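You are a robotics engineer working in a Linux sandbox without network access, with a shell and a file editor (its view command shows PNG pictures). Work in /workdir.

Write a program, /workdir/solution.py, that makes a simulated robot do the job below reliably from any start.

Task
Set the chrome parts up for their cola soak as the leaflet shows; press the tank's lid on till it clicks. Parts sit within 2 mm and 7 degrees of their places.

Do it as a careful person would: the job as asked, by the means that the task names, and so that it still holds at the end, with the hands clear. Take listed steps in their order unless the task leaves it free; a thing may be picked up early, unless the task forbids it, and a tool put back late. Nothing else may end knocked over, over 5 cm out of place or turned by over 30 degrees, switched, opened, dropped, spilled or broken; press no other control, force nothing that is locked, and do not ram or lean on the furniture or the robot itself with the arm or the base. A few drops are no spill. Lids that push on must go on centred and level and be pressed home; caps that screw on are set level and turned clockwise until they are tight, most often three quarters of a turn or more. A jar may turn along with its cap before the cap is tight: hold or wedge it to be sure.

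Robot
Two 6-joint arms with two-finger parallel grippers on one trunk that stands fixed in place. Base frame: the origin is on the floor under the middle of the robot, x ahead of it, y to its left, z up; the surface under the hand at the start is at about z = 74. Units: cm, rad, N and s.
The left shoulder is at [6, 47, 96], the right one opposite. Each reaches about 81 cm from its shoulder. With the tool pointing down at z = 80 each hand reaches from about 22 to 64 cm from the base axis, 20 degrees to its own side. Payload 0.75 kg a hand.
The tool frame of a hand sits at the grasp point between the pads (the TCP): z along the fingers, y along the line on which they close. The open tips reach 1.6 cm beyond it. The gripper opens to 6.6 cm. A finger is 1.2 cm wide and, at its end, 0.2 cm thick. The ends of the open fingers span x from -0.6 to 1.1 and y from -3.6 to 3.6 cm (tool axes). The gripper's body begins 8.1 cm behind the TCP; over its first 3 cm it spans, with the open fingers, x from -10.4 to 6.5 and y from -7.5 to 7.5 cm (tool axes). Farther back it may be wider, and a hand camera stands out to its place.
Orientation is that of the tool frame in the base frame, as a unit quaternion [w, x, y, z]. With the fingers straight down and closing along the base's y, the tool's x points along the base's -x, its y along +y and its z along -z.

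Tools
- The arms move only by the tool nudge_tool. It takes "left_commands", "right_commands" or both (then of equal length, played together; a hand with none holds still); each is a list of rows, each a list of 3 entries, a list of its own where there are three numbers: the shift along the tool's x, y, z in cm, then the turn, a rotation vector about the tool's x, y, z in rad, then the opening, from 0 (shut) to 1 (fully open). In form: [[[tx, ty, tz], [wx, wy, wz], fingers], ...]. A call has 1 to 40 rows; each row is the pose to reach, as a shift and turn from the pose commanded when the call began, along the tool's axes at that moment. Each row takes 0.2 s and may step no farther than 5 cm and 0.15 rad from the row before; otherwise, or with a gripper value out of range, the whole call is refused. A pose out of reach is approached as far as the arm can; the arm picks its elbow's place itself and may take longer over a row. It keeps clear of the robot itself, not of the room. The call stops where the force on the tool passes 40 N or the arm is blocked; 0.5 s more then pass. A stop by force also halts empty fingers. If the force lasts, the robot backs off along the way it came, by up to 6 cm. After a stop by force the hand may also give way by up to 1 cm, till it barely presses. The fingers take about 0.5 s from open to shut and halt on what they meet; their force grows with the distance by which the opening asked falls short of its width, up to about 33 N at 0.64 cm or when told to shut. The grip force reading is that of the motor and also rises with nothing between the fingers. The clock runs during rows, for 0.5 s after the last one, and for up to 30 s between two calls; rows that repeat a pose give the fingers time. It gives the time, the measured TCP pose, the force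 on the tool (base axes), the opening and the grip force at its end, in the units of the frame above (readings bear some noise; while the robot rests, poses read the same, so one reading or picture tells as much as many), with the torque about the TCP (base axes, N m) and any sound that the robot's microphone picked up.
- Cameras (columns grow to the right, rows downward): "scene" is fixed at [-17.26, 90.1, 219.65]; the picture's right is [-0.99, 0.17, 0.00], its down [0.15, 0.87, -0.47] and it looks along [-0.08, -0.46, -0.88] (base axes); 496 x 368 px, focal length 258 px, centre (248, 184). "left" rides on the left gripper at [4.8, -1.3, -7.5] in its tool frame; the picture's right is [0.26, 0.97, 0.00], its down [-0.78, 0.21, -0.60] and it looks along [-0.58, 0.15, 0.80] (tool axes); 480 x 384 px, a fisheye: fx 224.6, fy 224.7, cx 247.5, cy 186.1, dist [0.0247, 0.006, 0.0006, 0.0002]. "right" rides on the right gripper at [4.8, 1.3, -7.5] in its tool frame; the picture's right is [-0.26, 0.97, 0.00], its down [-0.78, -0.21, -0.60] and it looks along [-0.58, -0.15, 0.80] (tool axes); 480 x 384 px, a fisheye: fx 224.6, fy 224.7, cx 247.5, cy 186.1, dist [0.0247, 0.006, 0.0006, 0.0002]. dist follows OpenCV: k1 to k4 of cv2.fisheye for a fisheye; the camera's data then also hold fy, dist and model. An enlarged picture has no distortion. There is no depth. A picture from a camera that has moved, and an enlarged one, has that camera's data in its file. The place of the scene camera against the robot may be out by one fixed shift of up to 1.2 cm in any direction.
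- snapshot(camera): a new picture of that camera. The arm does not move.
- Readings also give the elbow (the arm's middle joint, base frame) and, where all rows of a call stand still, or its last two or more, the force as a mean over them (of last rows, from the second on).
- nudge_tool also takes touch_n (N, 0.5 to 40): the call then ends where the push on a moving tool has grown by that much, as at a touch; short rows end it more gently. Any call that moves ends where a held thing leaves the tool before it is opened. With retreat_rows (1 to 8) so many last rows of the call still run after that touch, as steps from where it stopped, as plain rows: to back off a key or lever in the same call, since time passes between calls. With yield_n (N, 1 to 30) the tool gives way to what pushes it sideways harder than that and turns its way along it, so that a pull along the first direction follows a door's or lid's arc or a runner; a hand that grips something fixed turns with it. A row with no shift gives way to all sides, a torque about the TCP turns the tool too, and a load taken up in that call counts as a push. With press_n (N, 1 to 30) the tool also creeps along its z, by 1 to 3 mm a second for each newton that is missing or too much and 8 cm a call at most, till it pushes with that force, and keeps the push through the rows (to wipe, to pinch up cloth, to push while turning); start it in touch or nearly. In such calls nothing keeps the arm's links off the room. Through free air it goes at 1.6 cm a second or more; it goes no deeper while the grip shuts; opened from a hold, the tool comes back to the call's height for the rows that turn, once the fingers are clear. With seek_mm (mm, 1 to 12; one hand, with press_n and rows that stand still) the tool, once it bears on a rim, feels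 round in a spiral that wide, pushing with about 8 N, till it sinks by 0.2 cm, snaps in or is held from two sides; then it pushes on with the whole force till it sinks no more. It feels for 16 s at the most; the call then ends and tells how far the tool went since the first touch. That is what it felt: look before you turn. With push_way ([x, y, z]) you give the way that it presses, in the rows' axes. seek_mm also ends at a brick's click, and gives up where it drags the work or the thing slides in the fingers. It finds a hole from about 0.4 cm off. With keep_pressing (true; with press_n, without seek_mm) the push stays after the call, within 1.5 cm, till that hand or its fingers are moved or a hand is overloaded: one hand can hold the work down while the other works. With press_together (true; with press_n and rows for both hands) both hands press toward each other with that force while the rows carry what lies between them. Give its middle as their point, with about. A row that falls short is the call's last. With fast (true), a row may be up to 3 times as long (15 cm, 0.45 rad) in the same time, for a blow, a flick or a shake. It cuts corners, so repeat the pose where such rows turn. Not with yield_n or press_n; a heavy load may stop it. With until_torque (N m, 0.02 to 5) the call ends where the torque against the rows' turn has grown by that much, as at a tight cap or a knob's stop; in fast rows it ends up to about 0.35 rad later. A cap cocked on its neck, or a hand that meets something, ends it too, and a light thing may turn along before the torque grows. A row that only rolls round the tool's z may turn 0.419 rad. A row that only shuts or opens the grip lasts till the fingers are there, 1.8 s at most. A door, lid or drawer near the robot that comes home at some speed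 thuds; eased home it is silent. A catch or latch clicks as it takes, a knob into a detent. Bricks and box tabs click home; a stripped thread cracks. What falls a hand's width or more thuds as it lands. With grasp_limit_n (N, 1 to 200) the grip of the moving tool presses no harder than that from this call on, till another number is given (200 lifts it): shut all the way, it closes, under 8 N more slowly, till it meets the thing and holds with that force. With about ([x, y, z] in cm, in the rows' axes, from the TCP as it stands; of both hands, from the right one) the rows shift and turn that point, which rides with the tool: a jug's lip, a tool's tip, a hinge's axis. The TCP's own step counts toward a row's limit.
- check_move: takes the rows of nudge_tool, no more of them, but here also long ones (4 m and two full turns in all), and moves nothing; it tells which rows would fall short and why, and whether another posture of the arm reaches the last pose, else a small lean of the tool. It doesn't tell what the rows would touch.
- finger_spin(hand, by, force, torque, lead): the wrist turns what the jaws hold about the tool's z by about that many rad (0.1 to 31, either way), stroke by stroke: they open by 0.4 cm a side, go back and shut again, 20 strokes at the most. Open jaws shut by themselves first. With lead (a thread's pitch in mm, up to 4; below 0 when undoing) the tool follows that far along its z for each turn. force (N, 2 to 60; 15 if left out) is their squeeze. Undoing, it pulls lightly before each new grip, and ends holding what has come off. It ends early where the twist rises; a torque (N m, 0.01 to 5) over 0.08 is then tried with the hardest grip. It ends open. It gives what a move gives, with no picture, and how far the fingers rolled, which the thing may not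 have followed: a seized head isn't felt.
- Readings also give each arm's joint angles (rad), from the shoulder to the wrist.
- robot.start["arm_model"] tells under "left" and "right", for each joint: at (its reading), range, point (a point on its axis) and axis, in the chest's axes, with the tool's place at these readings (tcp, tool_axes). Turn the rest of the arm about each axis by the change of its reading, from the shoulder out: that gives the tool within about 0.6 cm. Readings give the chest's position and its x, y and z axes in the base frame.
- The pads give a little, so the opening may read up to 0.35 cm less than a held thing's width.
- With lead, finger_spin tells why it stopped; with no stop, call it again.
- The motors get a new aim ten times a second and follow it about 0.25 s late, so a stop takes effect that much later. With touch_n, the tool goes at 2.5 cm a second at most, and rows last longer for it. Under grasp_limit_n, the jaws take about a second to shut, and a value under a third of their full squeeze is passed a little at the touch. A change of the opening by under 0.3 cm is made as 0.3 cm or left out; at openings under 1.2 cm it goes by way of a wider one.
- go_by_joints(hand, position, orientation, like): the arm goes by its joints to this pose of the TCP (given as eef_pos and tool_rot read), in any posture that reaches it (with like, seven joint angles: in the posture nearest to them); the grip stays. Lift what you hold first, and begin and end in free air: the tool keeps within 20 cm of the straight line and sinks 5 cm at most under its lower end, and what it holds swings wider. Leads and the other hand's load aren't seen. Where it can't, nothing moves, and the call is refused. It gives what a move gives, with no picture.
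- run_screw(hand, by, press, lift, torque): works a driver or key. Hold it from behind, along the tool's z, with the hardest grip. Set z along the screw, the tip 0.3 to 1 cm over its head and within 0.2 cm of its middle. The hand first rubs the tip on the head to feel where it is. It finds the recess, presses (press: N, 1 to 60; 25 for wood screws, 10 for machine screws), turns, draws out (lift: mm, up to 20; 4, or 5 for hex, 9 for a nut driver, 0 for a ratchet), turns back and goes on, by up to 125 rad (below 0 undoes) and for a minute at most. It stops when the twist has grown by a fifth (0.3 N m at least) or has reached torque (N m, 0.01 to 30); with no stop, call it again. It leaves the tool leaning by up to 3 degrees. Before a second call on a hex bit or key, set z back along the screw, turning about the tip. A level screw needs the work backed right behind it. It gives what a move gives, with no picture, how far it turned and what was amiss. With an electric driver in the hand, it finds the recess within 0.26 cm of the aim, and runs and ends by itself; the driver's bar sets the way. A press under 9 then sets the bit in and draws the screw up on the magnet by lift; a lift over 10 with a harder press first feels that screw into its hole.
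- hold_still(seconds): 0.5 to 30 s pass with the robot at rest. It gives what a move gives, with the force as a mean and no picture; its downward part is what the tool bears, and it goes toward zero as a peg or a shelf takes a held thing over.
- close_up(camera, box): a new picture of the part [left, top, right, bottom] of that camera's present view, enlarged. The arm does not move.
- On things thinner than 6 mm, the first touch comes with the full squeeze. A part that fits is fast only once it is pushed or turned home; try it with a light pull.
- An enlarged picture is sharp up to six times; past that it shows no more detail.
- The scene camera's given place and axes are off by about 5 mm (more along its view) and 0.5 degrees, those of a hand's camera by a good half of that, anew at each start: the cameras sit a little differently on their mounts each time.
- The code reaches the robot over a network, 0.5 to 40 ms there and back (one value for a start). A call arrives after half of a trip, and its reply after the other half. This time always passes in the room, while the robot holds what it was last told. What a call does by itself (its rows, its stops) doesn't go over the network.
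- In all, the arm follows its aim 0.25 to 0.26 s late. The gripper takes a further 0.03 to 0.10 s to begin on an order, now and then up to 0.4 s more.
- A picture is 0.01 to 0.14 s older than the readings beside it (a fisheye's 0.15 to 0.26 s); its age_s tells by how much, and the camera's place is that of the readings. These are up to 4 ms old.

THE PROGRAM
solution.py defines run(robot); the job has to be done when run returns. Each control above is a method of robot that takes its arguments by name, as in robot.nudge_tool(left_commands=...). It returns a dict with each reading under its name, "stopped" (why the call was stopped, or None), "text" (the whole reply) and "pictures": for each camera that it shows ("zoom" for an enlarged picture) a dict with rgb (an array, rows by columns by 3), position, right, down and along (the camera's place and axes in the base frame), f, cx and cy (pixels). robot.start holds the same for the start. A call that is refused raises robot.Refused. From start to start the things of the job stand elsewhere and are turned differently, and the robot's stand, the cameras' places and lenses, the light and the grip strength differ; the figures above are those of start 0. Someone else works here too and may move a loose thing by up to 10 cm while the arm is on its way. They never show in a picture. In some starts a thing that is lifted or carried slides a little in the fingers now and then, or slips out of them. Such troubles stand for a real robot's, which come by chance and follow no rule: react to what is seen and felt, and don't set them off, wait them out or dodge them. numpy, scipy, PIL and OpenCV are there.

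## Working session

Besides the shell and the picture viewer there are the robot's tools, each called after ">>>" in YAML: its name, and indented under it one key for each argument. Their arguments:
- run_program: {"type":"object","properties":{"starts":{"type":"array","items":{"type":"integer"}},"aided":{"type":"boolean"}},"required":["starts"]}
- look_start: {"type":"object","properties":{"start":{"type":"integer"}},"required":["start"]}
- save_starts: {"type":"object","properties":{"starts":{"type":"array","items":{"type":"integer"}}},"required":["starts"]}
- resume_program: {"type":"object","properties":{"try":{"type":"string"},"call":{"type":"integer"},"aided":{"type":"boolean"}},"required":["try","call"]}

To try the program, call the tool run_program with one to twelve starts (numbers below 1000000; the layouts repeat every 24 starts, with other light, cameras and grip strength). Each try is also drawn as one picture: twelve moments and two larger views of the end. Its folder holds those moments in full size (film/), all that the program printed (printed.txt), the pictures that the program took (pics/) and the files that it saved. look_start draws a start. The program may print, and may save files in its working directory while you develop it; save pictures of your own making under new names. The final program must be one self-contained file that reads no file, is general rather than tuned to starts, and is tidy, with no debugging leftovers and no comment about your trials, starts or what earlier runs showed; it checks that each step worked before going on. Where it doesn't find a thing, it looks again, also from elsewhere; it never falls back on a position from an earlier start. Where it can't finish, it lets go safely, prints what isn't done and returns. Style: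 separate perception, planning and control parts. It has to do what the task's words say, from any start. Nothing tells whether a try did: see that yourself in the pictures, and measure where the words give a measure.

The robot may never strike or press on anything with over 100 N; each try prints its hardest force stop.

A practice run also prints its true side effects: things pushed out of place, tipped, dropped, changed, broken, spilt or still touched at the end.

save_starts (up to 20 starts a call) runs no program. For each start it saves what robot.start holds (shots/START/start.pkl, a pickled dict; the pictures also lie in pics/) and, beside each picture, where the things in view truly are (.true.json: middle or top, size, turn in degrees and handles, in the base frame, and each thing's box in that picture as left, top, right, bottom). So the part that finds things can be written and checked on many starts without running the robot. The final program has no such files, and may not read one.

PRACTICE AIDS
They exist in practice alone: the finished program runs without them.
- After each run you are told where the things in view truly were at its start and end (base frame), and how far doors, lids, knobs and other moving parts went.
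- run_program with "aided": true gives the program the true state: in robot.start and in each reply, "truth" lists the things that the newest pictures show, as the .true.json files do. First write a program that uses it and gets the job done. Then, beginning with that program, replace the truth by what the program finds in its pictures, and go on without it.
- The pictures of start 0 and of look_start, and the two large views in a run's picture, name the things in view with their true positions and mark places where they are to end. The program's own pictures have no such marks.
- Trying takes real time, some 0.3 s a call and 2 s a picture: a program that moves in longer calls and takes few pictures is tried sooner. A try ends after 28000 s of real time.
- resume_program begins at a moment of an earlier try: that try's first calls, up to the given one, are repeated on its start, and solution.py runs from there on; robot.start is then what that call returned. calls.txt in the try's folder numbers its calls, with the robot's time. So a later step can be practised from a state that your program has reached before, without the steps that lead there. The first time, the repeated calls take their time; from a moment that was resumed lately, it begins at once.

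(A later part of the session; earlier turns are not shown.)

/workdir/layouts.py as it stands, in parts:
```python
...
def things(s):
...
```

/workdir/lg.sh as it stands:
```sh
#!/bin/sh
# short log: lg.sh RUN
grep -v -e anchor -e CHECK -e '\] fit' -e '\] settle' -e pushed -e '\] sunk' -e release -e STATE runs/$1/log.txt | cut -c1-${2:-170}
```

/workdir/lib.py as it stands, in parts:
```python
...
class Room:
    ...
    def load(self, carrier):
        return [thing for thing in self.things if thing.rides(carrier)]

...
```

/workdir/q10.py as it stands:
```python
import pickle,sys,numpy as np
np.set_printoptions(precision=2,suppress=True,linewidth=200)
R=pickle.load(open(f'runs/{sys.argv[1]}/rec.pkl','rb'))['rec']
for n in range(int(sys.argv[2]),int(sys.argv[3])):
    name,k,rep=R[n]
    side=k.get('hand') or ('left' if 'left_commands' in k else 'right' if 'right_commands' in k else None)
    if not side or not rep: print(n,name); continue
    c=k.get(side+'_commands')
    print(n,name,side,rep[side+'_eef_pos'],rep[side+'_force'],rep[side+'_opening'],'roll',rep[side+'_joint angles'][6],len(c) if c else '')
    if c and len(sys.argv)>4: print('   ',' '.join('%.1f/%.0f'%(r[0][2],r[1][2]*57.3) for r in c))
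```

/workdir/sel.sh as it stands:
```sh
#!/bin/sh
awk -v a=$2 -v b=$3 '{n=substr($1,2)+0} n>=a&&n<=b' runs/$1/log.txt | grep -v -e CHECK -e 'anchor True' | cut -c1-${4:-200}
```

```bash
cd /workdir; ./sel.sh 030_start13 461 476 140; python3 q10.py 030_start13 468 476;  ./sel.sh 030_start15 174 187 140; python3 q10.py 030_start15 179 187; ./sel.sh 030_start16 140 152 140; python3 q10.py 030_start16 144 152; ./sel.sh 030_start11 179 184 140; grep -h STOCK runs/030_start11/log.txt | head -2
```

```text
[461] fit bumper q0.48 seen 48 (-0.5 -1.6 0.1 mm; 0.1 -0.0 0.8 deg)
[461] STATE ack(0.10 0.04 0.59 -0/1) rim(-4.72 -0.00 0.42 -15/1) rim(4.69 0.04 0.42 -165/1) lle(-0.04 3.62 0.40 180/0)
[461] pick right bumper 0.3 tilt 0
[468] fit bumper q0.42 seen 48 (0.2 0.1 -0.0 mm; 0.3 0.1 -0.1 deg)
[468] fit bumper q0.42 seen 48 (0.2 0.1 -0.0 mm; 0.3 0.1 -0.1 deg)
[470] settle 0 0.16 (-0.6 -1.4 1.1 mm; 0.2 -0.1 0.2 deg)
[472] settle 2 0.07 (0.6 0.1 -0.6 mm; 0.3 -0.2 -0.2 deg)
[476] settle 4 0.55 (1.3 2.7 5.8 mm; 0.9 -0.2 -0.0 deg)
[476] TROUBLE Trouble('the fingers did not get round the bumper')
[476] take_stock
468 nudge_tool right [30.89, 1.07, 82.96] [0.9, 0.0, 0.8] 6.56 roll 2.136 3
469 nudge_tool right [30.96, 1.06, 80.96] [-0.2, 1.1, 1.9] 6.56 roll 2.128 3
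470 go_by_joints right [30.99, 1.1, 79.31] [-1.6, -3.7, 1.3] 6.56 roll 2.128 
471 go_by_joints right [31.09, 1.21, 79.19] [-2.1, -1.9, -0.9] 6.56 roll 2.135 
472 go_by_joints right [31.16, 1.48, 78.65] [-1.1, -2.9, 7.1] 6.6 roll 2.129 
473 go_by_joints right [31.16, 1.48, 78.64] [-0.3, -0.9, 11.8] 6.58 roll 2.129 
474 go_by_joints right [31.16, 1.49, 78.63] [-2.0, -3.9, 12.6] 6.56 roll 2.129 
475 go_by_joints right [31.16, 1.48, 78.62] [-0.3, -0.6, 12.3] 6.56 roll 2.129 
[174] fit tank q0.66 seen 188 (0.1 0.5 -0.6 mm; 0.0 1.3 0.1 deg)
[174] fit rack q0.56 seen 396 (-0.6 -1.1 1.0 mm; -0.4 -0.1 0.0 deg)
[174] STATE ack(0.11 -0.06 0.60 0/0)
[174] pick left rim 0.5 tilt 8
[180] fit rim q0.61 seen 25 (0.6 0.2 1.5 mm; 0.6 -2.6 0.0 deg)
[180] fit rim q0.60 seen 26 (0.5 0.2 1.5 mm; 0.6 -2.4 0.0 deg)
[182] settle 0 0.13 (-0.6 -1.1 1.1 mm; -0.1 -0.2 0.2 deg)
[183] settle 1 0.10 (-0.7 -0.5 1.4 mm; 0.1 0.1 0.3 deg)
[187] settle 4 0.41 (2.4 -0.3 4.2 mm; 0.0 -0.7 -0.0 deg)
[187] TROUBLE Trouble('the fingers did not get round the rim')
179 close_up
180 nudge_tool left [36.68, 37.14, 81.61] [-1.8, 0.3, -0.2] 5.19 roll 0.197 3
181 nudge_tool left [36.77, 37.12, 79.72] [0.3, 0.2, 1.6] 5.19 roll 0.223 2
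182 go_by_joints left [36.77, 37.18, 78.14] [-0.8, -0.5, 1.1] 5.19 roll 0.223 
183 go_by_joints left [37.05, 37.15, 76.87] [0.5, -0.8, 0.3] 5.19 roll 0.216 
184 go_by_joints left [37.04, 37.16, 76.83] [-0.1, 0.4, 0.5] 5.19 roll 0.216 
185 go_by_joints left [36.68, 37.27, 76.7] [-1.2, -0.1, 1.4] 5.19 roll 0.218 
186 go_by_joints left [37.07, 37.2, 77.22] [3.3, -0.5, -1.9] 5.19 roll 0.22 
[140] fit rim q0.75 seen 27 (0.2 -0.6 0.1 mm; -0.1 0.1 -0.0 deg)
[140] STATE ack(58.69 10.66 74.65 94/0) lid(61.01 -27.14 74.57 177/0) nel(34.30 -11.94 74.02 0/0) ank(58.20 -9.04 74.52 -90/0) and(45.72 -30
[140] bring_tank
[140] drag tank 
[140] pick right tank 0.5 tilt 20
[145] fit tank q0.84 seen 70 (0.2 -0.4 -0.5 mm; -0.0 -0.1 -0.1 deg)
[145] fit tank q0.84 seen 70 (0.2 -0.4 -0.5 mm; -0.0 -0.1 -0.1 deg)
[147] settle 0 0.10 (-0.8 0.4 -1.1 mm; 0.1 0.3 0.1 deg)
[148] settle 1 0.05 (0.2 0.4 0.4 mm; -0.0 0.3 0.2 deg)
[152] settle 4 0.38 (0.5 0.2 4.7 mm; -0.1 0.2 0.2 deg)
[152] TROUBLE Trouble('the fingers did not get round the tank')
144 snapshot
145 nudge_tool right [51.97, -9.83, 85.65] [2.4, 1.5, -2.0] 1.91 roll 1.993 3
146 nudge_tool right [51.86, -9.91, 83.27] [0.8, -0.1, 1.9] 1.91 roll 1.976 3
147 go_by_joints right [51.96, -9.92, 81.82] [-0.1, 0.3, 1.2] 1.91 roll 1.965 
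148 go_by_joints right [52.02, -9.96, 80.73] [1.2, 1.3, 1.3] 1.91 roll 1.965 
149 go_by_joints right [51.85, -9.98, 80.14] [-4.0, -2.4, 0.5] 1.91 roll 1.967 
150 go_by_joints right [51.79, -10.05, 80.14] [1.5, 1.0, -2.2] 1.91 roll 1.96 
151 go_by_joints right [52.0, -9.94, 81.05] [4.7, 2.8, -1.8] 1.91 roll 1.96 
[179] fit tank q0.67 seen 92 (0.6 1.8 -0.1 mm; 0.1 0.4 1.0 deg)
[179] STATE 
[179] pick left rack 1.2 tilt 6
[184] fit rack q0.07 seen 204 (-2.3 1.4 0.0 mm; -0.0 0.2 -2.6 deg)
[184] fit rack q0.10 seen 199 (1.8 -14.9 -0.0 mm; -0.0 -0.1 -4.1 deg)
[184] TROUBLE Trouble('the rack does not show where it should be')
[184] take_stock
[71] STOCK ack(60.4 32.3 77.0 -117/0) lid(59.8 -17.3 76.0 90/0) nel(38.2 -18.4 77.2 -0/1) ank(57.8 6.2 77.6 -90/0) and(45.3 -15.3 75.6 0/0) rim(45.4 -2.6 75.5 -1/0) rim(41.7 40.1 75.6 -0/2) lle(36.1 2.9 75.5 74/2) per(38.8 -8.8 75.9 7/1)
[230] STOCK lid(59.8 -17.3 76.0 90/0) nel(38.2 -18.4 77.2 -0/1) ank(45.0 4.7 77.7 -87/0) and(45.3 -15.3 75.6 0/0) rim(31.1 5.4 74.9 90/0) rim(41.7 40.1 75.6 -0/2) lle(39.0 20.1 76.1 -90/0) per(38.8 -8.8 75.9 7/1) ack(52.7 33.5 76.9 -121/0)
```

```bash
cd /workdir; grep -h STOCK runs/030_start13/log.txt | sed -n 3p | cut -c150-; ./sel.sh 030_start13 657 707 120 | grep fit; python3 - <<'E'
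import glob,re,numpy as np,collections
Q=collections.defaultdict(list)
for f in glob.glob('/workdir/runs/030*/log.txt')+glob.glob('/workdir/runs/02[67]*/log.txt'):
    best={}
    for l in open(f):
        m=re.match(r'\[(\d+)\] fit (.*) q(\S+) seen (\d+)',l)
        if m: best[m[1],m[2]]=max(best.get((m[1],m[2]),0),float(m[3]))
    for (n,k),q in best.items(): Q[k].append((q,f.split('/')[-2],n))
for k,v in Q.items():
    v.sort(); print(k,len(v),'med %.2f'%v[len(v)//2][0],' '.join('%.2f(%s@%s)'%(q,r.replace('start',''),n) for q,r,n in v[:7]))
E
python3 - <<'E'
import pickle,glob,re
for d in sorted(glob.glob('/workdir/runs/030*')):
    R=pickle.load(open(d+'/rec.pkl','rb'))['rec']
    for l in open(d+'/log.txt'):
        m=re.match(r'\[(\d+)\] release (\w+) tank',l)
        if m: r=R[int(m[1])-2][2]; print(d[-7:],m[1],r[m[2]+'_opening'],r[m[2]+'_grasp_force'])
E
```

```text
 -1.9 76.4 -95/1) rim(46.5 -11.1 76.4 115/1) lle(49.1 -5.8 77.0 100/0) per(49.0 -43.0 74.7 -0/95)
[707] fit bumper q0.52 seen 41 (0.1 7.3 -0.0 mm; -0.2 -0.0 0.0 deg)
rim 187 med 0.73 0.28(030_10@268) 0.40(026_8@363) 0.42(030_14@286) 0.43(026_8@509) 0.43(026_8@551) 0.46(026_8@468) 0.48(027_6@584)
grille 109 med 0.62 0.32(027_6@806) 0.33(030_16@63) 0.35(030_16@102) 0.37(027_6@584) 0.38(030_14@140) 0.39(027_6@1030) 0.41(027_6@493)
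bumper 400 med 0.43 0.24(030_13@880) 0.25(026_2@128) 0.25(026_22@97) 0.27(027_2@136) 0.27(030_10@431) 0.28(026_22@317) 0.28(026_8@512)
grille held 68 med 0.75 0.48(030_16@88) 0.53(030_14@125) 0.56(026_8@114) 0.57(030_13@386) 0.58(030_16@480) 0.64(030_13@91) 0.65(026_2@450)
rim held 104 med 0.74 0.44(026_8@353) 0.46(026_8@322) 0.46(026_8@334) 0.47(026_8@305) 0.48(026_8@327) 0.53(030_13@122) 0.59(026_8@213)
tank 187 med 0.66 0.18(030_11@783) 0.40(030_11@763) 0.45(027_6@806) 0.45(030_10@513) 0.46(027_6@1030) 0.46(027_6@584) 0.46(030_10@505)
rack 482 med 0.55 0.03(030_11@699) 0.07(027_6@514) 0.10(030_11@184) 0.16(030_15@592) 0.17(026_22@527) 0.19(026_22@507) 0.19(030_14@579)
rack held 75 med 0.61 0.50(030_10@120) 0.51(026_8@170) 0.51(030_14@521) 0.54(026_7@147) 0.54(026_8@188) 0.54(030_14@511) 0.54(030_16@243)
bumper held 268 med 0.47 0.31(026_2@115) 0.34(026_22@328) 0.35(026_12@549) 0.35(026_2@572) 0.35(026_2@594) 0.36(026_12@359) 0.36(026_12@807)
lid 62 med 0.63 0.51(026_22@620) 0.53(030_14@614) 0.54(030_16@683) 0.55(030_16@720) 0.57(026_2@960) 0.58(030_10@586) 0.58(030_11@919)
lid held 62 med 0.64 0.53(030_14@562) 0.54(030_14@585) 0.54(030_14@602) 0.55(030_14@556) 0.55(030_14@579) 0.56(026_22@473) 0.56(026_22@480)
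funnel 24 med 0.81 0.71(026_8@688) 0.72(030_14@619) 0.72(030_16@721) 0.73(026_22@571) 0.73(030_14@670) 0.74(026_22@621) 0.74(030_16@670)
funnel held 32 med 0.79 0.68(030_16@690) 0.69(026_8@679) 0.69(030_16@682) 0.70(030_16@712) 0.71(026_2@960) 0.71(030_14@631) 0.71(030_14@640)
start10 148 0.38 27.4
start11 169 0.37 33.3
start11 773 0.0 26.1
start11 841 0.37 33.0
start13 151 0.38 23.1
start14 154 0.38 26.7
start15 116 0.35 33.5
start16 215 0.38 28.5
```

```bash
cd /workdir; cat q9.py; python3 q9.py '030*' | cut -c1-200; grep -h "do not hold" runs/0[012]*/log.txt | wc -l; grep "do not hold" runs/0*/log.txt | cut -c1-150; python3 - <<'E'
from layouts import things
import numpy as np
o=[]
for k in range(24):
    tr=[t for t in things(k) if 'size' in t]; yc=[t for t in tr if t['name'].endswith('tank')][0]['centre'][1]
    for t in tr:
        if any(w in t['name'] for w in('rim','grille','bumper','rack','lid','funnel')) and 'box' not in t['name']: o.append((round(t['centre'][1]-yc,1),t['centre'][0],t['name'],k))
o.sort(); print(o[:4],o[-4:]); o.sort(key=lambda a:a[1]); print(o[:3],o[-2:])
E
```

```text
import re,glob,sys,numpy as np
for d in sorted(sum((glob.glob('runs/'+p) for p in sys.argv[1:]),[])):
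    L=open(d+'/log.txt').read().split('\n'); out=[]; picks=0; first=False
    for i,l in enumerate(L):
        if '] pick' in l: picks+=1; first=True; tilt=l.split()[-1]
        if 'left the tool' in l and 'STOP' in l: out.append('SLIP@'+l.split()[0]+' '+re.search(r'row \d+',l).group(0))
        if 'held q' in l and 'held q' in L[i-1]:
            a,b=L[i-1],l; qa,qb=(float(re.search(r' q([\d.]+)',x).group(1)) for x in(a,b)); c=a if qa>=.9*qb else b
            v=np.array(re.findall(r'-?\d+\.\d',c[c.index('('):]),float)
            if np.linalg.norm(v[:3])>2.2 or np.linalg.norm(v[3:])>3: out.append('%s%s%s t%s %s'%(l.split()[0],l.split()[2],'*' if first else '',tilt,c[c.index('('):].replace(' mm','').replace(' deg','')))
            first=False
    print(d[5:],picks,'picks:',' '.join(out)[:900])
030_start10 12 picks: 
030_start11 16 picks: [552]bumper t0 (-1.2 -0.1 0.1; -0.4 3.5 -0.5) [659]lid t28 (-0.3 0.6 -0.1; 1.5 0.2 2.6) [676]lid t28 (0.1 0.4 0.3; 0.5 -0.9 3.1) [682]lid t28 (-0.1 -0.1 0.1; -0.7 -0.7 3.0) [699]
030_start13 13 picks: [386]grille* t13 (0.9 -0.8 -5.2; 0.3 -0.1 -0.6) [410]grille t13 (0.6 -1.2 -1.5; -3.2 -0.5 -0.3)
030_start14 12 picks: [89]bumper* t10 (0.1 -3.0 0.5; -6.1 -0.2 -0.5) [479]bumper t0 (-1.5 -0.3 0.9; -0.7 4.5 0.0) [631]funnel* t7 (1.7 3.1 -3.4; 3.6 -1.6 0.2)
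030_start15 12 picks: [445]bumper* t8 (-0.1 -0.7 -2.4; -1.7 0.0 0.0)
030_start16 14 picks: [480]grille* t20 (1.0 -1.4 -4.7; 0.9 0.3 -0.1)
0
runs/030_start13/log.txt:[652] TROUBLE Trouble('the fingers stand at 0.0 cm and do not hold the bumper')
[(-25.8, 61.1, 'blue tank lid', 3), (-25.5, 60.9, 'blue tank lid', 2), (-25.4, 58.0, 'blue tank lid', 4), (-25.3, 37.0, 'small red funnel', 13)] [(35.7, 53.5, 'large chrome rim', 20), (36.5, 46.2, 'large chrome rim', 12), (37.2, 41.8, 'large chrome rim', 5), (37.5, 42.4, 'large chrome rim', 23)]
[(-1.9, 28.5, 'small red funnel', 17), (7.4, 29.5, 'large chrome rim', 9), (0.9, 30.2, 'small red funnel', 18)] [(11.7, 62.8, 'large chrome rim', 7), (24.2, 62.9, 'yellow soak rack', 19)]
```

```bash
cd /workdir; cat src/65*
```

```text
# ======================================================================================
# Planning: grips and moves
# ======================================================================================

HOVER = 5.0
DETOUR = 1.8  # what it costs to set a thing down on the way, for the other arm to take it on
RELEASE = 0.45  # how much wider than a thing the fingers open to let it go


class Access:
    """What it costs one arm to hold a thing at any of some poses, grip by grip. Room is checked on demand."""

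    def __init__(self, room, arm, thing, poses, picking, grips=None, extra=0.0):
        self.room, self.arm, self.thing, self.picking = room, arm, thing, picking
        self.grips = grips or thing.kind.grips
        self.poses = np.array(poses)
        self.tools = self.poses @ np.array([grip.T for grip in self.grips])[:, None]
        sight = unit(PINCH - arm.cal.mount[:3, 3])
        self.costs = (np.maximum(*(strain(arm.cal.joints(raised(self.tools, height))) for height in (0, HOVER + 2)))
                      + 2 * (1 + self.tools[..., 2, 2]) + 1 + self.tools[..., 2, :3] @ sight + extra)
        self.checked = np.zeros(self.costs.shape, bool)

    def refine(self, g):
        """Adds the crowding to a grip's cheapest pose; tells whether that was still to be done."""
        p = self.costs[g].argmin()
        if self.checked[g, p]:
            return False
        self.checked[g, p] = True
        grip, tool = self.grips[g], self.tools[g, p]
        gap = grip.gap if self.picking else min(grip.gap, grip.width + RELEASE)
        crowding = self.room.crowding(tool, gap, [self.thing])
        if np.isfinite(crowding):
            crowding = max(crowding, self.room.crowding(raised(tool, 2.0), gap, [self.thing]))
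        self.costs[g, p] += crowding
        return True

    def options(self, count):
        """A plan for each of the cheapest grips."""
        plans = []
        while len(plans) < count and (plan := cheapest(self)):
            plans.append(plan)
            self.costs[self.grips.index(plan.grip)] = np.inf
        return plans


class Plan:
    """One arm's grip on a thing, with the thing's pose at each end of the move.

    offer is the plan by which the other arm holds the thing out to this one, if it does."""

    def __init__(self, cost, arm, thing, grip, poses, offer=None):
        self.cost, self.arm, self.thing, self.grip, self.poses, self.offer = cost, arm, thing, grip, poses, offer


def cheapest(*accesses):
    """The plan with the one grip that suits all these accesses of an arm best, or None."""
    first = accesses[0]
    while True:
        totals = sum(access.costs.min(1) for access in accesses) + [grip.cost for grip in first.grips]
        g = totals.argmin()
        if totals[g] == np.inf:
            return None
        if not any(access.refine(g) for access in accesses):
            poses = [access.poses[access.costs[g].argmin()] for access in accesses]
            return Plan(totals[g], first.arm, first.thing, first.grips[g], poses)


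def best_of(plans):
    return min((plan for plan in plans if plan), key=lambda plan: plan.cost, default=None)


def direct_plan(room, arms, thing, goals, extra=0.0, grips=None):
    """One arm picks the thing up and sets it down at one of the goals."""
    return best_of(cheapest(Access(room, arm, thing, thing.T @ thing.kind.turns, True, grips),
                            Access(room, arm, thing, goals, False, grips, extra)) for arm in arms)


def hands_apart(holding, taking):
    """Whether one hand can come to its grip on a thing while the other one holds it."""
    first = hand_parts(holding.T, holding.width + RELEASE)
    return all(gap_between(*a, *b) > (1.5 if WRIST in (a[0], b[0]) else 0.5) for back in (0, 3, 7)
               for a in first for b in hand_parts(taking.T @ pose(-back * UP), taking.gap))


def handover_plan(room, arms, thing, goals, extra=0.0):
    """One arm holds the thing out to the other, which takes it by another grip; so it is turned upright."""
    kind, plans = thing.kind, []
    grips = [grip for grip in kind.grips if grip.gap > grip.width + 1]
    air = np.array([pose((room.board.near + x, y, 93), R) @ pose(-kind.body.middle) for x in (-2, 3) for y in (-5, 0, 5)
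                    for R in Rotation.random(1200, random_state=0).as_matrix()])
    for giver, taker in (arms, arms[::-1]):
        picks = Access(room, giver, thing, thing.T @ kind.turns, True).options(20)
        ends = [(plan, turn) for plan in Access(room, taker, thing, goals, False, grips, extra).options(20)
                for turn in kind.turns[::1 if kind.period else 6]]
        if not picks or not ends:
            continue
        takes = [Grip(turn @ plan.grip.T, plan.grip.width) for plan, turn in ends]
        holding = Access(room, giver, thing, air, False, [plan.grip for plan in picks]).costs
        taking = Access(room, taker, thing, air, False, takes).costs
        totals = np.array([(costs + taking).min(1) + plan.cost for costs, plan in zip(holding, picks)])
        totals += [plan.cost for plan, _ in ends]
        for i, j in zip(*np.unravel_index(np.argsort(totals, None), totals.shape)):
            if totals[i, j] < np.inf and hands_apart(picks[i].grip, takes[j]):
                meeting = air[(holding[i] + taking[j]).argmin()]
                picks[i].poses.append(meeting)
                plans.append(Plan(totals[i, j], taker, thing, takes[j],
                                  [meeting, ends[j][0].poses[0] @ inv(ends[j][1])], picks[i]))
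                break
    return best_of(plans)


def seating_plan(room, arms, things, seat):
    """The next move of one of the things toward the seat, and whether it gets there or is a detour; or None."""
    kind, goals = seat.kind, seat.poses(room.one(seat.host_kind).T)
    ideal = best_of(cheapest(Access(room, arm, things[0], goals, False, kind.seating)) for arm in arms)
    for planner in (direct_plan, handover_plan) if ideal else ():
        if planner is direct_plan:
            plan = best_of(direct_plan(room, arms, thing, goals, grips=kind.seating) for thing in things)
        else:
            plan = best_of(handover_plan(room, arms, thing, goals) for thing in things if kind not in SLOTTED)
        if plan and (plan.cost < ideal.cost + DETOUR + 0.8 or plan.thing.detours):
            return plan, True
        detour = best_of(planner(room, arms, thing, *parking_places(room, arms, thing, room.one(tank_kind).T))
                         for thing in things if thing.detours < 3)
        if plan or detour:
            arrives = plan and not (detour and detour.cost + DETOUR < plan.cost)
            return (plan, True) if arrives else (detour, False)
    return None, False


def seating_costs(room, arm, thing, stations):
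    """By seating grip and station: about what it costs an arm to seat a thing when the tank stands there."""
    goals = np.array([seat.poses(seat.host_in_tank)[::1 if thing.kind.period else 2]
                      for seat in SEATS if seat.kind is thing.kind])
    access = Access(room, arm, thing, (stations[:, None, None] @ goals).reshape(-1, 4, 4), False, thing.kind.seating)
    steep = access.tools[..., 2, 2] < -np.cos((23 if thing.kind.colour == 'grey' else 50) * DEG)
    return np.where(steep, access.costs, np.inf).reshape(-1, len(stations), *goals.shape[:2]).min(3).mean(2)


def station_costs(room, arms, stations):
    """For each station, about what it costs to draw the tank there and to bring the loose parts to it."""
    tank, total = room.one(tank_kind), 0
    for thing in room.things:
        if thing.kind.grips and thing.loose:
            picks = [Access(room, arm, thing, thing.T @ thing.kind.turns, True, thing.kind.seating).costs.min(1)[:, None]
                     for arm in arms]
            places = [Access(room, arm, tank, stations, False).costs if thing is tank
                      else seating_costs(room, arm, thing, stations) for arm in arms]
            direct = np.add(picks, places).min((0, 1))
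            if thing is tank:
                total += (direct + 1) * (abs(stations - tank.T).max((1, 2)) > 0)
            else:
                detour = DETOUR * (1 if thing.kind.body.radius < 7 else 5)
                total += np.minimum(direct, np.min(places, (0, 1)) + detour).clip(0, 15)
    return total


def plan_station(room, arms, stuck=()):
    """A place for the tank well within the arms' reach, and the things that are in its way there.

    The stuck things cannot be moved aside."""
    tank, footprint = room.one(tank_kind), Shape([block(8.2, 6.2, 0.8, -0.6, TANK_TOP)], spacing=1)
    stations = np.array([tank.T] + [pose((room.board.near + x, y, BOARD_Z), rot_z((yaw - 90) * DEG))
                                    for x in np.arange(6.5, 12, 1.6) for y in range(-14, 15, 2) for yaw in (-12, 0, 12)])
    stations = stations[1:] if room.board.beyond(*tank.T[:2, 3]) > -5 else stations
    others = [thing for thing in room.things if thing is not tank and not thing.rides(tank)]
    least = [min(0.8, gap_between(footprint, tank.T, thing.kind.body, thing.T)) for thing in others]
    best = (np.inf, None, [])
    for cost, station in sorted(zip(station_costs(room, arms, stations), stations), key=lambda option: option[0]):
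        if cost >= best[0]:
            break
        way = [moved(tank.T, difference(station, tank.T) * s) for s in (0.25, 0.5, 0.75)]
        blocking = [thing for thing, gap in zip(others, least)
                    if any(gap_between(footprint, T, thing.kind.body, thing.T) < gap for T in way)
                    or gap_between(footprint, station, thing.kind.body, thing.T) < (2.8 if thing.kind in SLOTTED else 1.5)]
        cost += sum(np.inf if thing in stuck or not thing.kind.grips else 0.8 if thing.kind.colour == 'grey' else 2
                    for thing in blocking)
        best = min(best, (cost, station, blocking), key=lambda option: option[0])
    if best[1] is None:
        raise Trouble('there is no room for the tank within reach')
    return best[1:]


def free_places(room, thing, rest, reserved=()):
    """Poses at which a thing can rest on level ground with room all round, and what speaks against each."""
    board, body, cell = room.board, thing.kind.body, 0.25
    corner = np.array([20, board.right - 1])
    free = np.zeros((int((board.near + 13) / cell), int((board.left - board.right + 2) / cell)), np.uint8)
    free[1:-1, 1:-1] = 1
    for shape, T in [(other.kind.body, other.T) for other in room.things if other is not thing] + list(reserved):
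        cells = np.round((apply(T, shape.corners)[:, :2] - corner) / cell).astype(np.int32)
        cv2.fillConvexPoly(free, cv2.convexHull(cells[:, ::-1].copy()), 0)
    places = np.array([pose((x, y, board.ground(x, y)), rot_z(yaw)) @ resting(body, rest)
                       for x in np.arange(27, 60, 2.0) for y in np.arange(board.right + 5, board.left - 4, 2.5)
                       for yaw in np.arange(0, 6.28, 30 * DEG)[:1 if rest[2, 2] > 0.9 and not thing.kind.period else None]])
    points = np.vstack([body.points[::4], body.face_points[::8]])
    x, y = np.moveaxis(points @ places[:, :2, :3].transpose(0, 2, 1) + places[:, None, :2, 3], 2, 0)
    space = ndimage.map_coordinates(ndimage.distance_transform_edt(free) * cell,
                                    [(x - corner[0]) / cell, (y - corner[1]) / cell], order=0).min(1)
    beyond = board.beyond(x, y)
    good = (space > 1.2) & ((beyond.min(1) > 0.8) | (beyond.max(1) < -0.4)) & (x.min(1) > 22.5)
    if not good.any():
        raise Trouble(f'there is no free place for the {thing.kind.name}')
    costs = np.linalg.norm(places[:, :3, 3] - thing.middle, axis=1) / 40 + np.maximum(4 - space, 0) / 2
    return places[good], (costs + 0.4 * (beyond.max(1) > 0))[good]


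def parking_places(room, arms, thing, station, rest=np.eye(3)):
    """Poses for a thing out of the tank's way, and their costs, which include that of going on to its seat."""
    tank = room.one(tank_kind)
    reserved = [(TANK_WALLS, moved(tank.T, difference(station, tank.T) * s)) for s in (0.5, 1)]
    places, costs = free_places(room, thing, rest, reserved)
    turns = thing.kind.turns[::1 if thing.kind.period else 3]
    places, costs = (places[:, None] @ turns).reshape(-1, 4, 4), np.repeat(costs, len(turns))
    onward = np.min([(Access(room, arm, thing, places, True, thing.kind.seating).costs
                      + seating_costs(room, arm, thing, station[None])).min(0) for arm in arms], 0)
    return places, costs + np.minimum(onward, 12)


def lookouts(arm, eye):
    """Tool poses that put the camera at the eye, looking about straight down, with their costs; the best first."""
    tools = np.array([pose(eye, UPSIDE_DOWN @ rot_z(roll) @ rot_x(-pitch)) @ inv(arm.cal.mount)
                      for roll in np.arange(0, 360, 15) * DEG for pitch in np.array([10, 20, 30]) * DEG])
    corners = np.vstack([apply(T, shape.corners) for shape, T in hand_parts(np.eye(4), FULL_OPENING)])
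    points = corners @ tools[:, :3, :3].transpose(0, 2, 1) + tools[:, None, :3, 3]
    joints = arm.cal.joints(tools)
    costs = strain(joints) + 0.15 * abs(joints - arm.q).sum(1) + 0.8 * np.arccos(-(tools @ arm.cal.mount)[:, 2, 2])
    costs[(points[..., 2].min(1) < CLUTTER_TOP + 1) | (points[..., 0].max(1) > 69)] = np.inf
    return [(costs[k], tools[k]) for k in np.argsort(costs) if costs[k] < np.inf]


def viewpoint(arms, thing, earlier=None):
    """The cost, the arm and the tool pose of the look that shows most of a thing, well apart from an earlier view."""
    points, options = apply(thing.T, thing.kind.shape.points[::3]), []
    for arm, back, height, along in itertools.product(arms, (0, 4, 8, 12), (20, 23), (-7, 0, 7) if earlier else [0]):
        view, toward = View(arm.lens, None), unit((arm.kin.shoulder - thing.middle) * [1, 1, 0])
        eye = np.r_[thing.middle[:2], BOARD_Z + height] + back * toward + along * thing.T[:3, 0]
        if earlier and np.linalg.norm(eye - earlier.T[:3, 3]) < 12:
            continue
        for cost, tool in lookouts(arm, eye)[:12]:
            view.T = tool @ arm.cal.mount
            view.blockers = [(shape, T, 0.3) for shape, T in hand_parts(tool, FULL_OPENING)[:2]]
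            cost += np.linalg.norm((eye - thing.middle)[:2]) / 12 + height / 20 - 8 * in_sight(view, points).mean()
            options.append((cost, arm, tool))
    if not options:
        raise Trouble(f'no camera can get over the {thing.kind.name}')
    return min(options, key=lambda option: option[0])
```

```bash
cd /workdir; python3 q9.py '0[012]*' | grep -o -e '^[^ ]* [0-9]* picks' -e 'SLIP@[^ ]* row [0-9]*' | tr '\n' ' ' | sed 's/ picks/p/g; s/_start/_/g' | cut -c1-2500; echo; grep -H "left the tool" runs/0*/log.txt | cut -c1-220
```

```text
runs/025_start5/log.txt:[144] STOP nudge_tool stopped in row 6 (left hand): the held thing left the tool; the commanded pose is now the measured one
runs/025_start5/log.txt:[411] STOP nudge_tool stopped in row 9 (right hand): the held thing left the tool; the commanded pose is now the measured one
runs/026_start12/log.txt:[734] STOP nudge_tool stopped in row 16 (left hand): the held thing left the tool; the commanded pose is now the measured one
runs/026_start4/log.txt:[201] STOP nudge_tool stopped in row 16 (left hand): the held thing left the tool; the commanded pose is now the measured one
runs/026_start6/log.txt:[1119] STOP nudge_tool stopped in row 2 (right hand): the held thing left the tool; the commanded pose is now the measured oneTraceback (most recent call last):
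  File "/workdir/q9.py", line 3, in <module>
    L=open(d+'/log.txt').read().split('\n'); out=[]; picks=0; first=False
      ~~~~^^^^^^^^^^^^^^
FileNotFoundError: [Errno 2] No such file or directory: 'runs/002_start0/log.txt'
```

```bash
cd /workdir; for x in "025_start5 144" "025_start5 411" "026_start12 734" "026_start4 201" "026_start6 1119"; do set -- $x; echo == $1; ./lg.sh $1 100 | awk -v b=$2 '{n=substr($1,2)+0} n<=b' | grep -e pick -e insert| tail -2; python3 q10.py $1 $(($2-3)) $2; done; grep -c '\] pick' runs/02[4-7]*/log.txt runs/030*/log.txt | awk -F: '{s+=$2} END{print s, NR}'
```

```text
== 025_start5
[131] pick left rack 1.0 tilt 28
[142] insert left rack rack
141 nudge_tool left [61.18, 19.13, 78.87] [3.3, -1.5, 0.8] 0.9 roll 1.852 3
142 nudge_tool left [61.13, 19.13, 79.95] [7.2, -2.8, -3.4] 0.9 roll 1.861 2
143 nudge_tool left [56.35, 12.79, 86.06] [0.7, 0.0, 0.0] 0.0 roll 1.962 14
== 025_start5
[393] pick right bumper 2.5 tilt 13
[409] insert right bumper bumper
408 nudge_tool right [44.64, -15.52, 77.93] [1.4, 0.1, -0.1] 1.34 roll 1.107 3
409 nudge_tool right [44.26, -14.7, 79.92] [4.2, 3.8, -2.4] 1.34 roll 1.119 2
410 nudge_tool right [42.58, -5.12, 85.99] [0.3, -0.3, 0.4] 0.0 roll 1.901 16
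== 026_start12
[718] pick left bumper 0.3 tilt 6
[732] insert left bumper bumper 
731 nudge_tool left [42.37, 14.54, 78.01] [0.8, -0.7, 0.3] 1.32 roll -2.342 3
732 nudge_tool left [42.43, 14.5, 79.46] [-0.4, 0.0, -2.1] 1.32 roll -2.342 2
733 nudge_tool left [42.47, 11.78, 85.7] [2.1, -2.1, 1.0] 0.0 roll -1.281 40
== 026_start4
[156] pick left grille 0.7 tilt 7
[188] pick left rim 4.4 tilt 41
198 nudge_tool left [39.1, 0.49, 77.27] [-0.1, 1.0, 3.0] 3.6 roll 1.742 3
199 nudge_tool left [39.38, 0.37, 79.1] [3.1, -1.9, -2.7] 3.26 roll 1.815 2
200 nudge_tool left [35.15, -0.85, 78.4] [0.0, -0.9, 0.8] 0.0 roll 0.775 40
== 026_start6
[1072] pick right bumper 0.7 tilt 7
[1104] pick right bumper 0.7 tilt 7
1116 go_by_joints right [45.53, -10.45, 78.34] [-3.7, -3.8, 0.1] 3.0 roll -1.712 
1117 nudge_tool right [45.55, -10.44, 78.36] [-1.6, -1.3, -1.0] 1.34 roll -1.712 3
1118 nudge_tool right [45.65, -10.31, 79.86] [-0.3, -0.3, -2.9] 0.0 roll -1.724 2
368 20
```

```bash
cd /workdir; grep -h -e 'fit bumper q' -e 'height bumper' -e check_load runs/029_start4/log.txt | head -20; grep -h -e 'fit grille q' runs/030*/log.txt runs/027*/log.txt | awk '{n=$1; if(n==p){print a,$4,$9}; p=n; a=$4" "$9}' | awk '{printf "%s %s/%s %s; ",$1,$2,$3,$4}' | cut -c1-1500
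```

```text
[773] check_load
[784] fit bumper q0.39 seen 70 (2.2 0.1 0.0 mm; -0.4 -0.1 1.2 deg)
[784] fit bumper q0.51 seen 71 (-0.8 -0.9 2.5 mm; -4.0 7.2 0.2 deg)
[784] height bumper 0.70 (-1.8 -1.5 2.7 mm; -4.0 7.5 -0.2 deg)
[790] fit bumper q0.46 seen 37 (-0.3 -0.1 -0.0 mm; -0.0 -0.1 0.4 deg)
[790] fit bumper q0.46 seen 37 (-0.3 -0.0 -0.0 mm; -0.0 -0.1 0.4 deg)
[821] height bumper 0.06 (-0.8 0.2 0.4 mm; -0.2 0.5 -0.1 deg)
[826] check_load
[838] fit bumper q0.37 seen 74 (-0.0 0.4 -0.0 mm; 0.1 0.6 0.5 deg)
[838] fit bumper q0.52 seen 73 (-2.3 0.0 -1.4 mm; -0.8 8.6 -0.1 deg)
[838] height bumper -0.02 (-2.3 0.0 -1.4 mm; -0.8 8.6 -0.1 deg)
q0.73 0.0/q0.73 0.0; q0.52 -0.1/q0.54 -1.0; q0.50 0.1/q0.51 0.4; q0.52 -0.2/q0.55 -1.0; q0.62 -0.2/q0.62 -0.1; q0.71 -0.3/q0.58 -0.3; q0.60 -0.1/q0.61 -0.2; q0.47 0.1/q0.47 0.4; q0.63 -0.0/q0.64 -0.2; q0.57 -0.0/q0.56 0.2; q0.74 0.3/q0.74 0.3; q0.78 0.0/q0.78 0.0; q0.46 0.0/q0.46 -0.3; q0.47 -0.1/q0.48 -0.2; q0.56 0.1/q0.56 0.3; q0.46 0.1/q0.46 0.3; q0.47 -0.0/q0.47 -0.2; q0.48 -0.1/q0.48 -0.3; q0.50 -0.1/q0.50 -0.1; q0.57 -0.2/q0.57 -0.3; q0.52 0.0/q0.52 0.0; q0.53 -0.0/q0.54 -0.1; q0.46 -0.0/q0.47 -0.4; q0.54 0.0/q0.54 0.1; q0.47 -0.1/q0.48 -0.6; q0.54 0.0/q0.55 0.1; q0.73 1.2/q0.73 1.2; q0.45 -0.0/q0.46 -0.0; q0.45 -0.1/q0.47 -0.4; q0.50 -0.4/q0.51 -0.9; q0.49 -0.5/q0.61 -4.0; q0.76 0.4/q0.78 0.4; q0.74 0.1/q0.74 0.1; q0.44 -0.2/q0.45 -0.5; q0.48 -0.2/q0.51 -0.9; q0.47 -0.0/q0.47 0.0; q0.64 0.4/q0.64 0.4; q0.49 -0.0/q0.49 -0.0; q0.47 -0.1/q0.50 -1.0; q0.47 -0.0/q0.47 -0.1; q0.48 -0.2/q0.51 -0.8; q0.67 0.0/q0.67 0.0; q0.53 0.1/q0.52 1.0; q0.63 -0.2/q0.69 -0.3; q0.53 0.1/q0.52 0.4; q0.76 0.1/q0.76 0.1; q0.49 0.3/q0.49 0.6; q0.38 -0.1/q0.41 0.3; q0.17 0.2/q0.37 -2.9; q0.32 -0.1/q0.32 -0.5; q0.33 0.3/q0.39 5.5; 
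```

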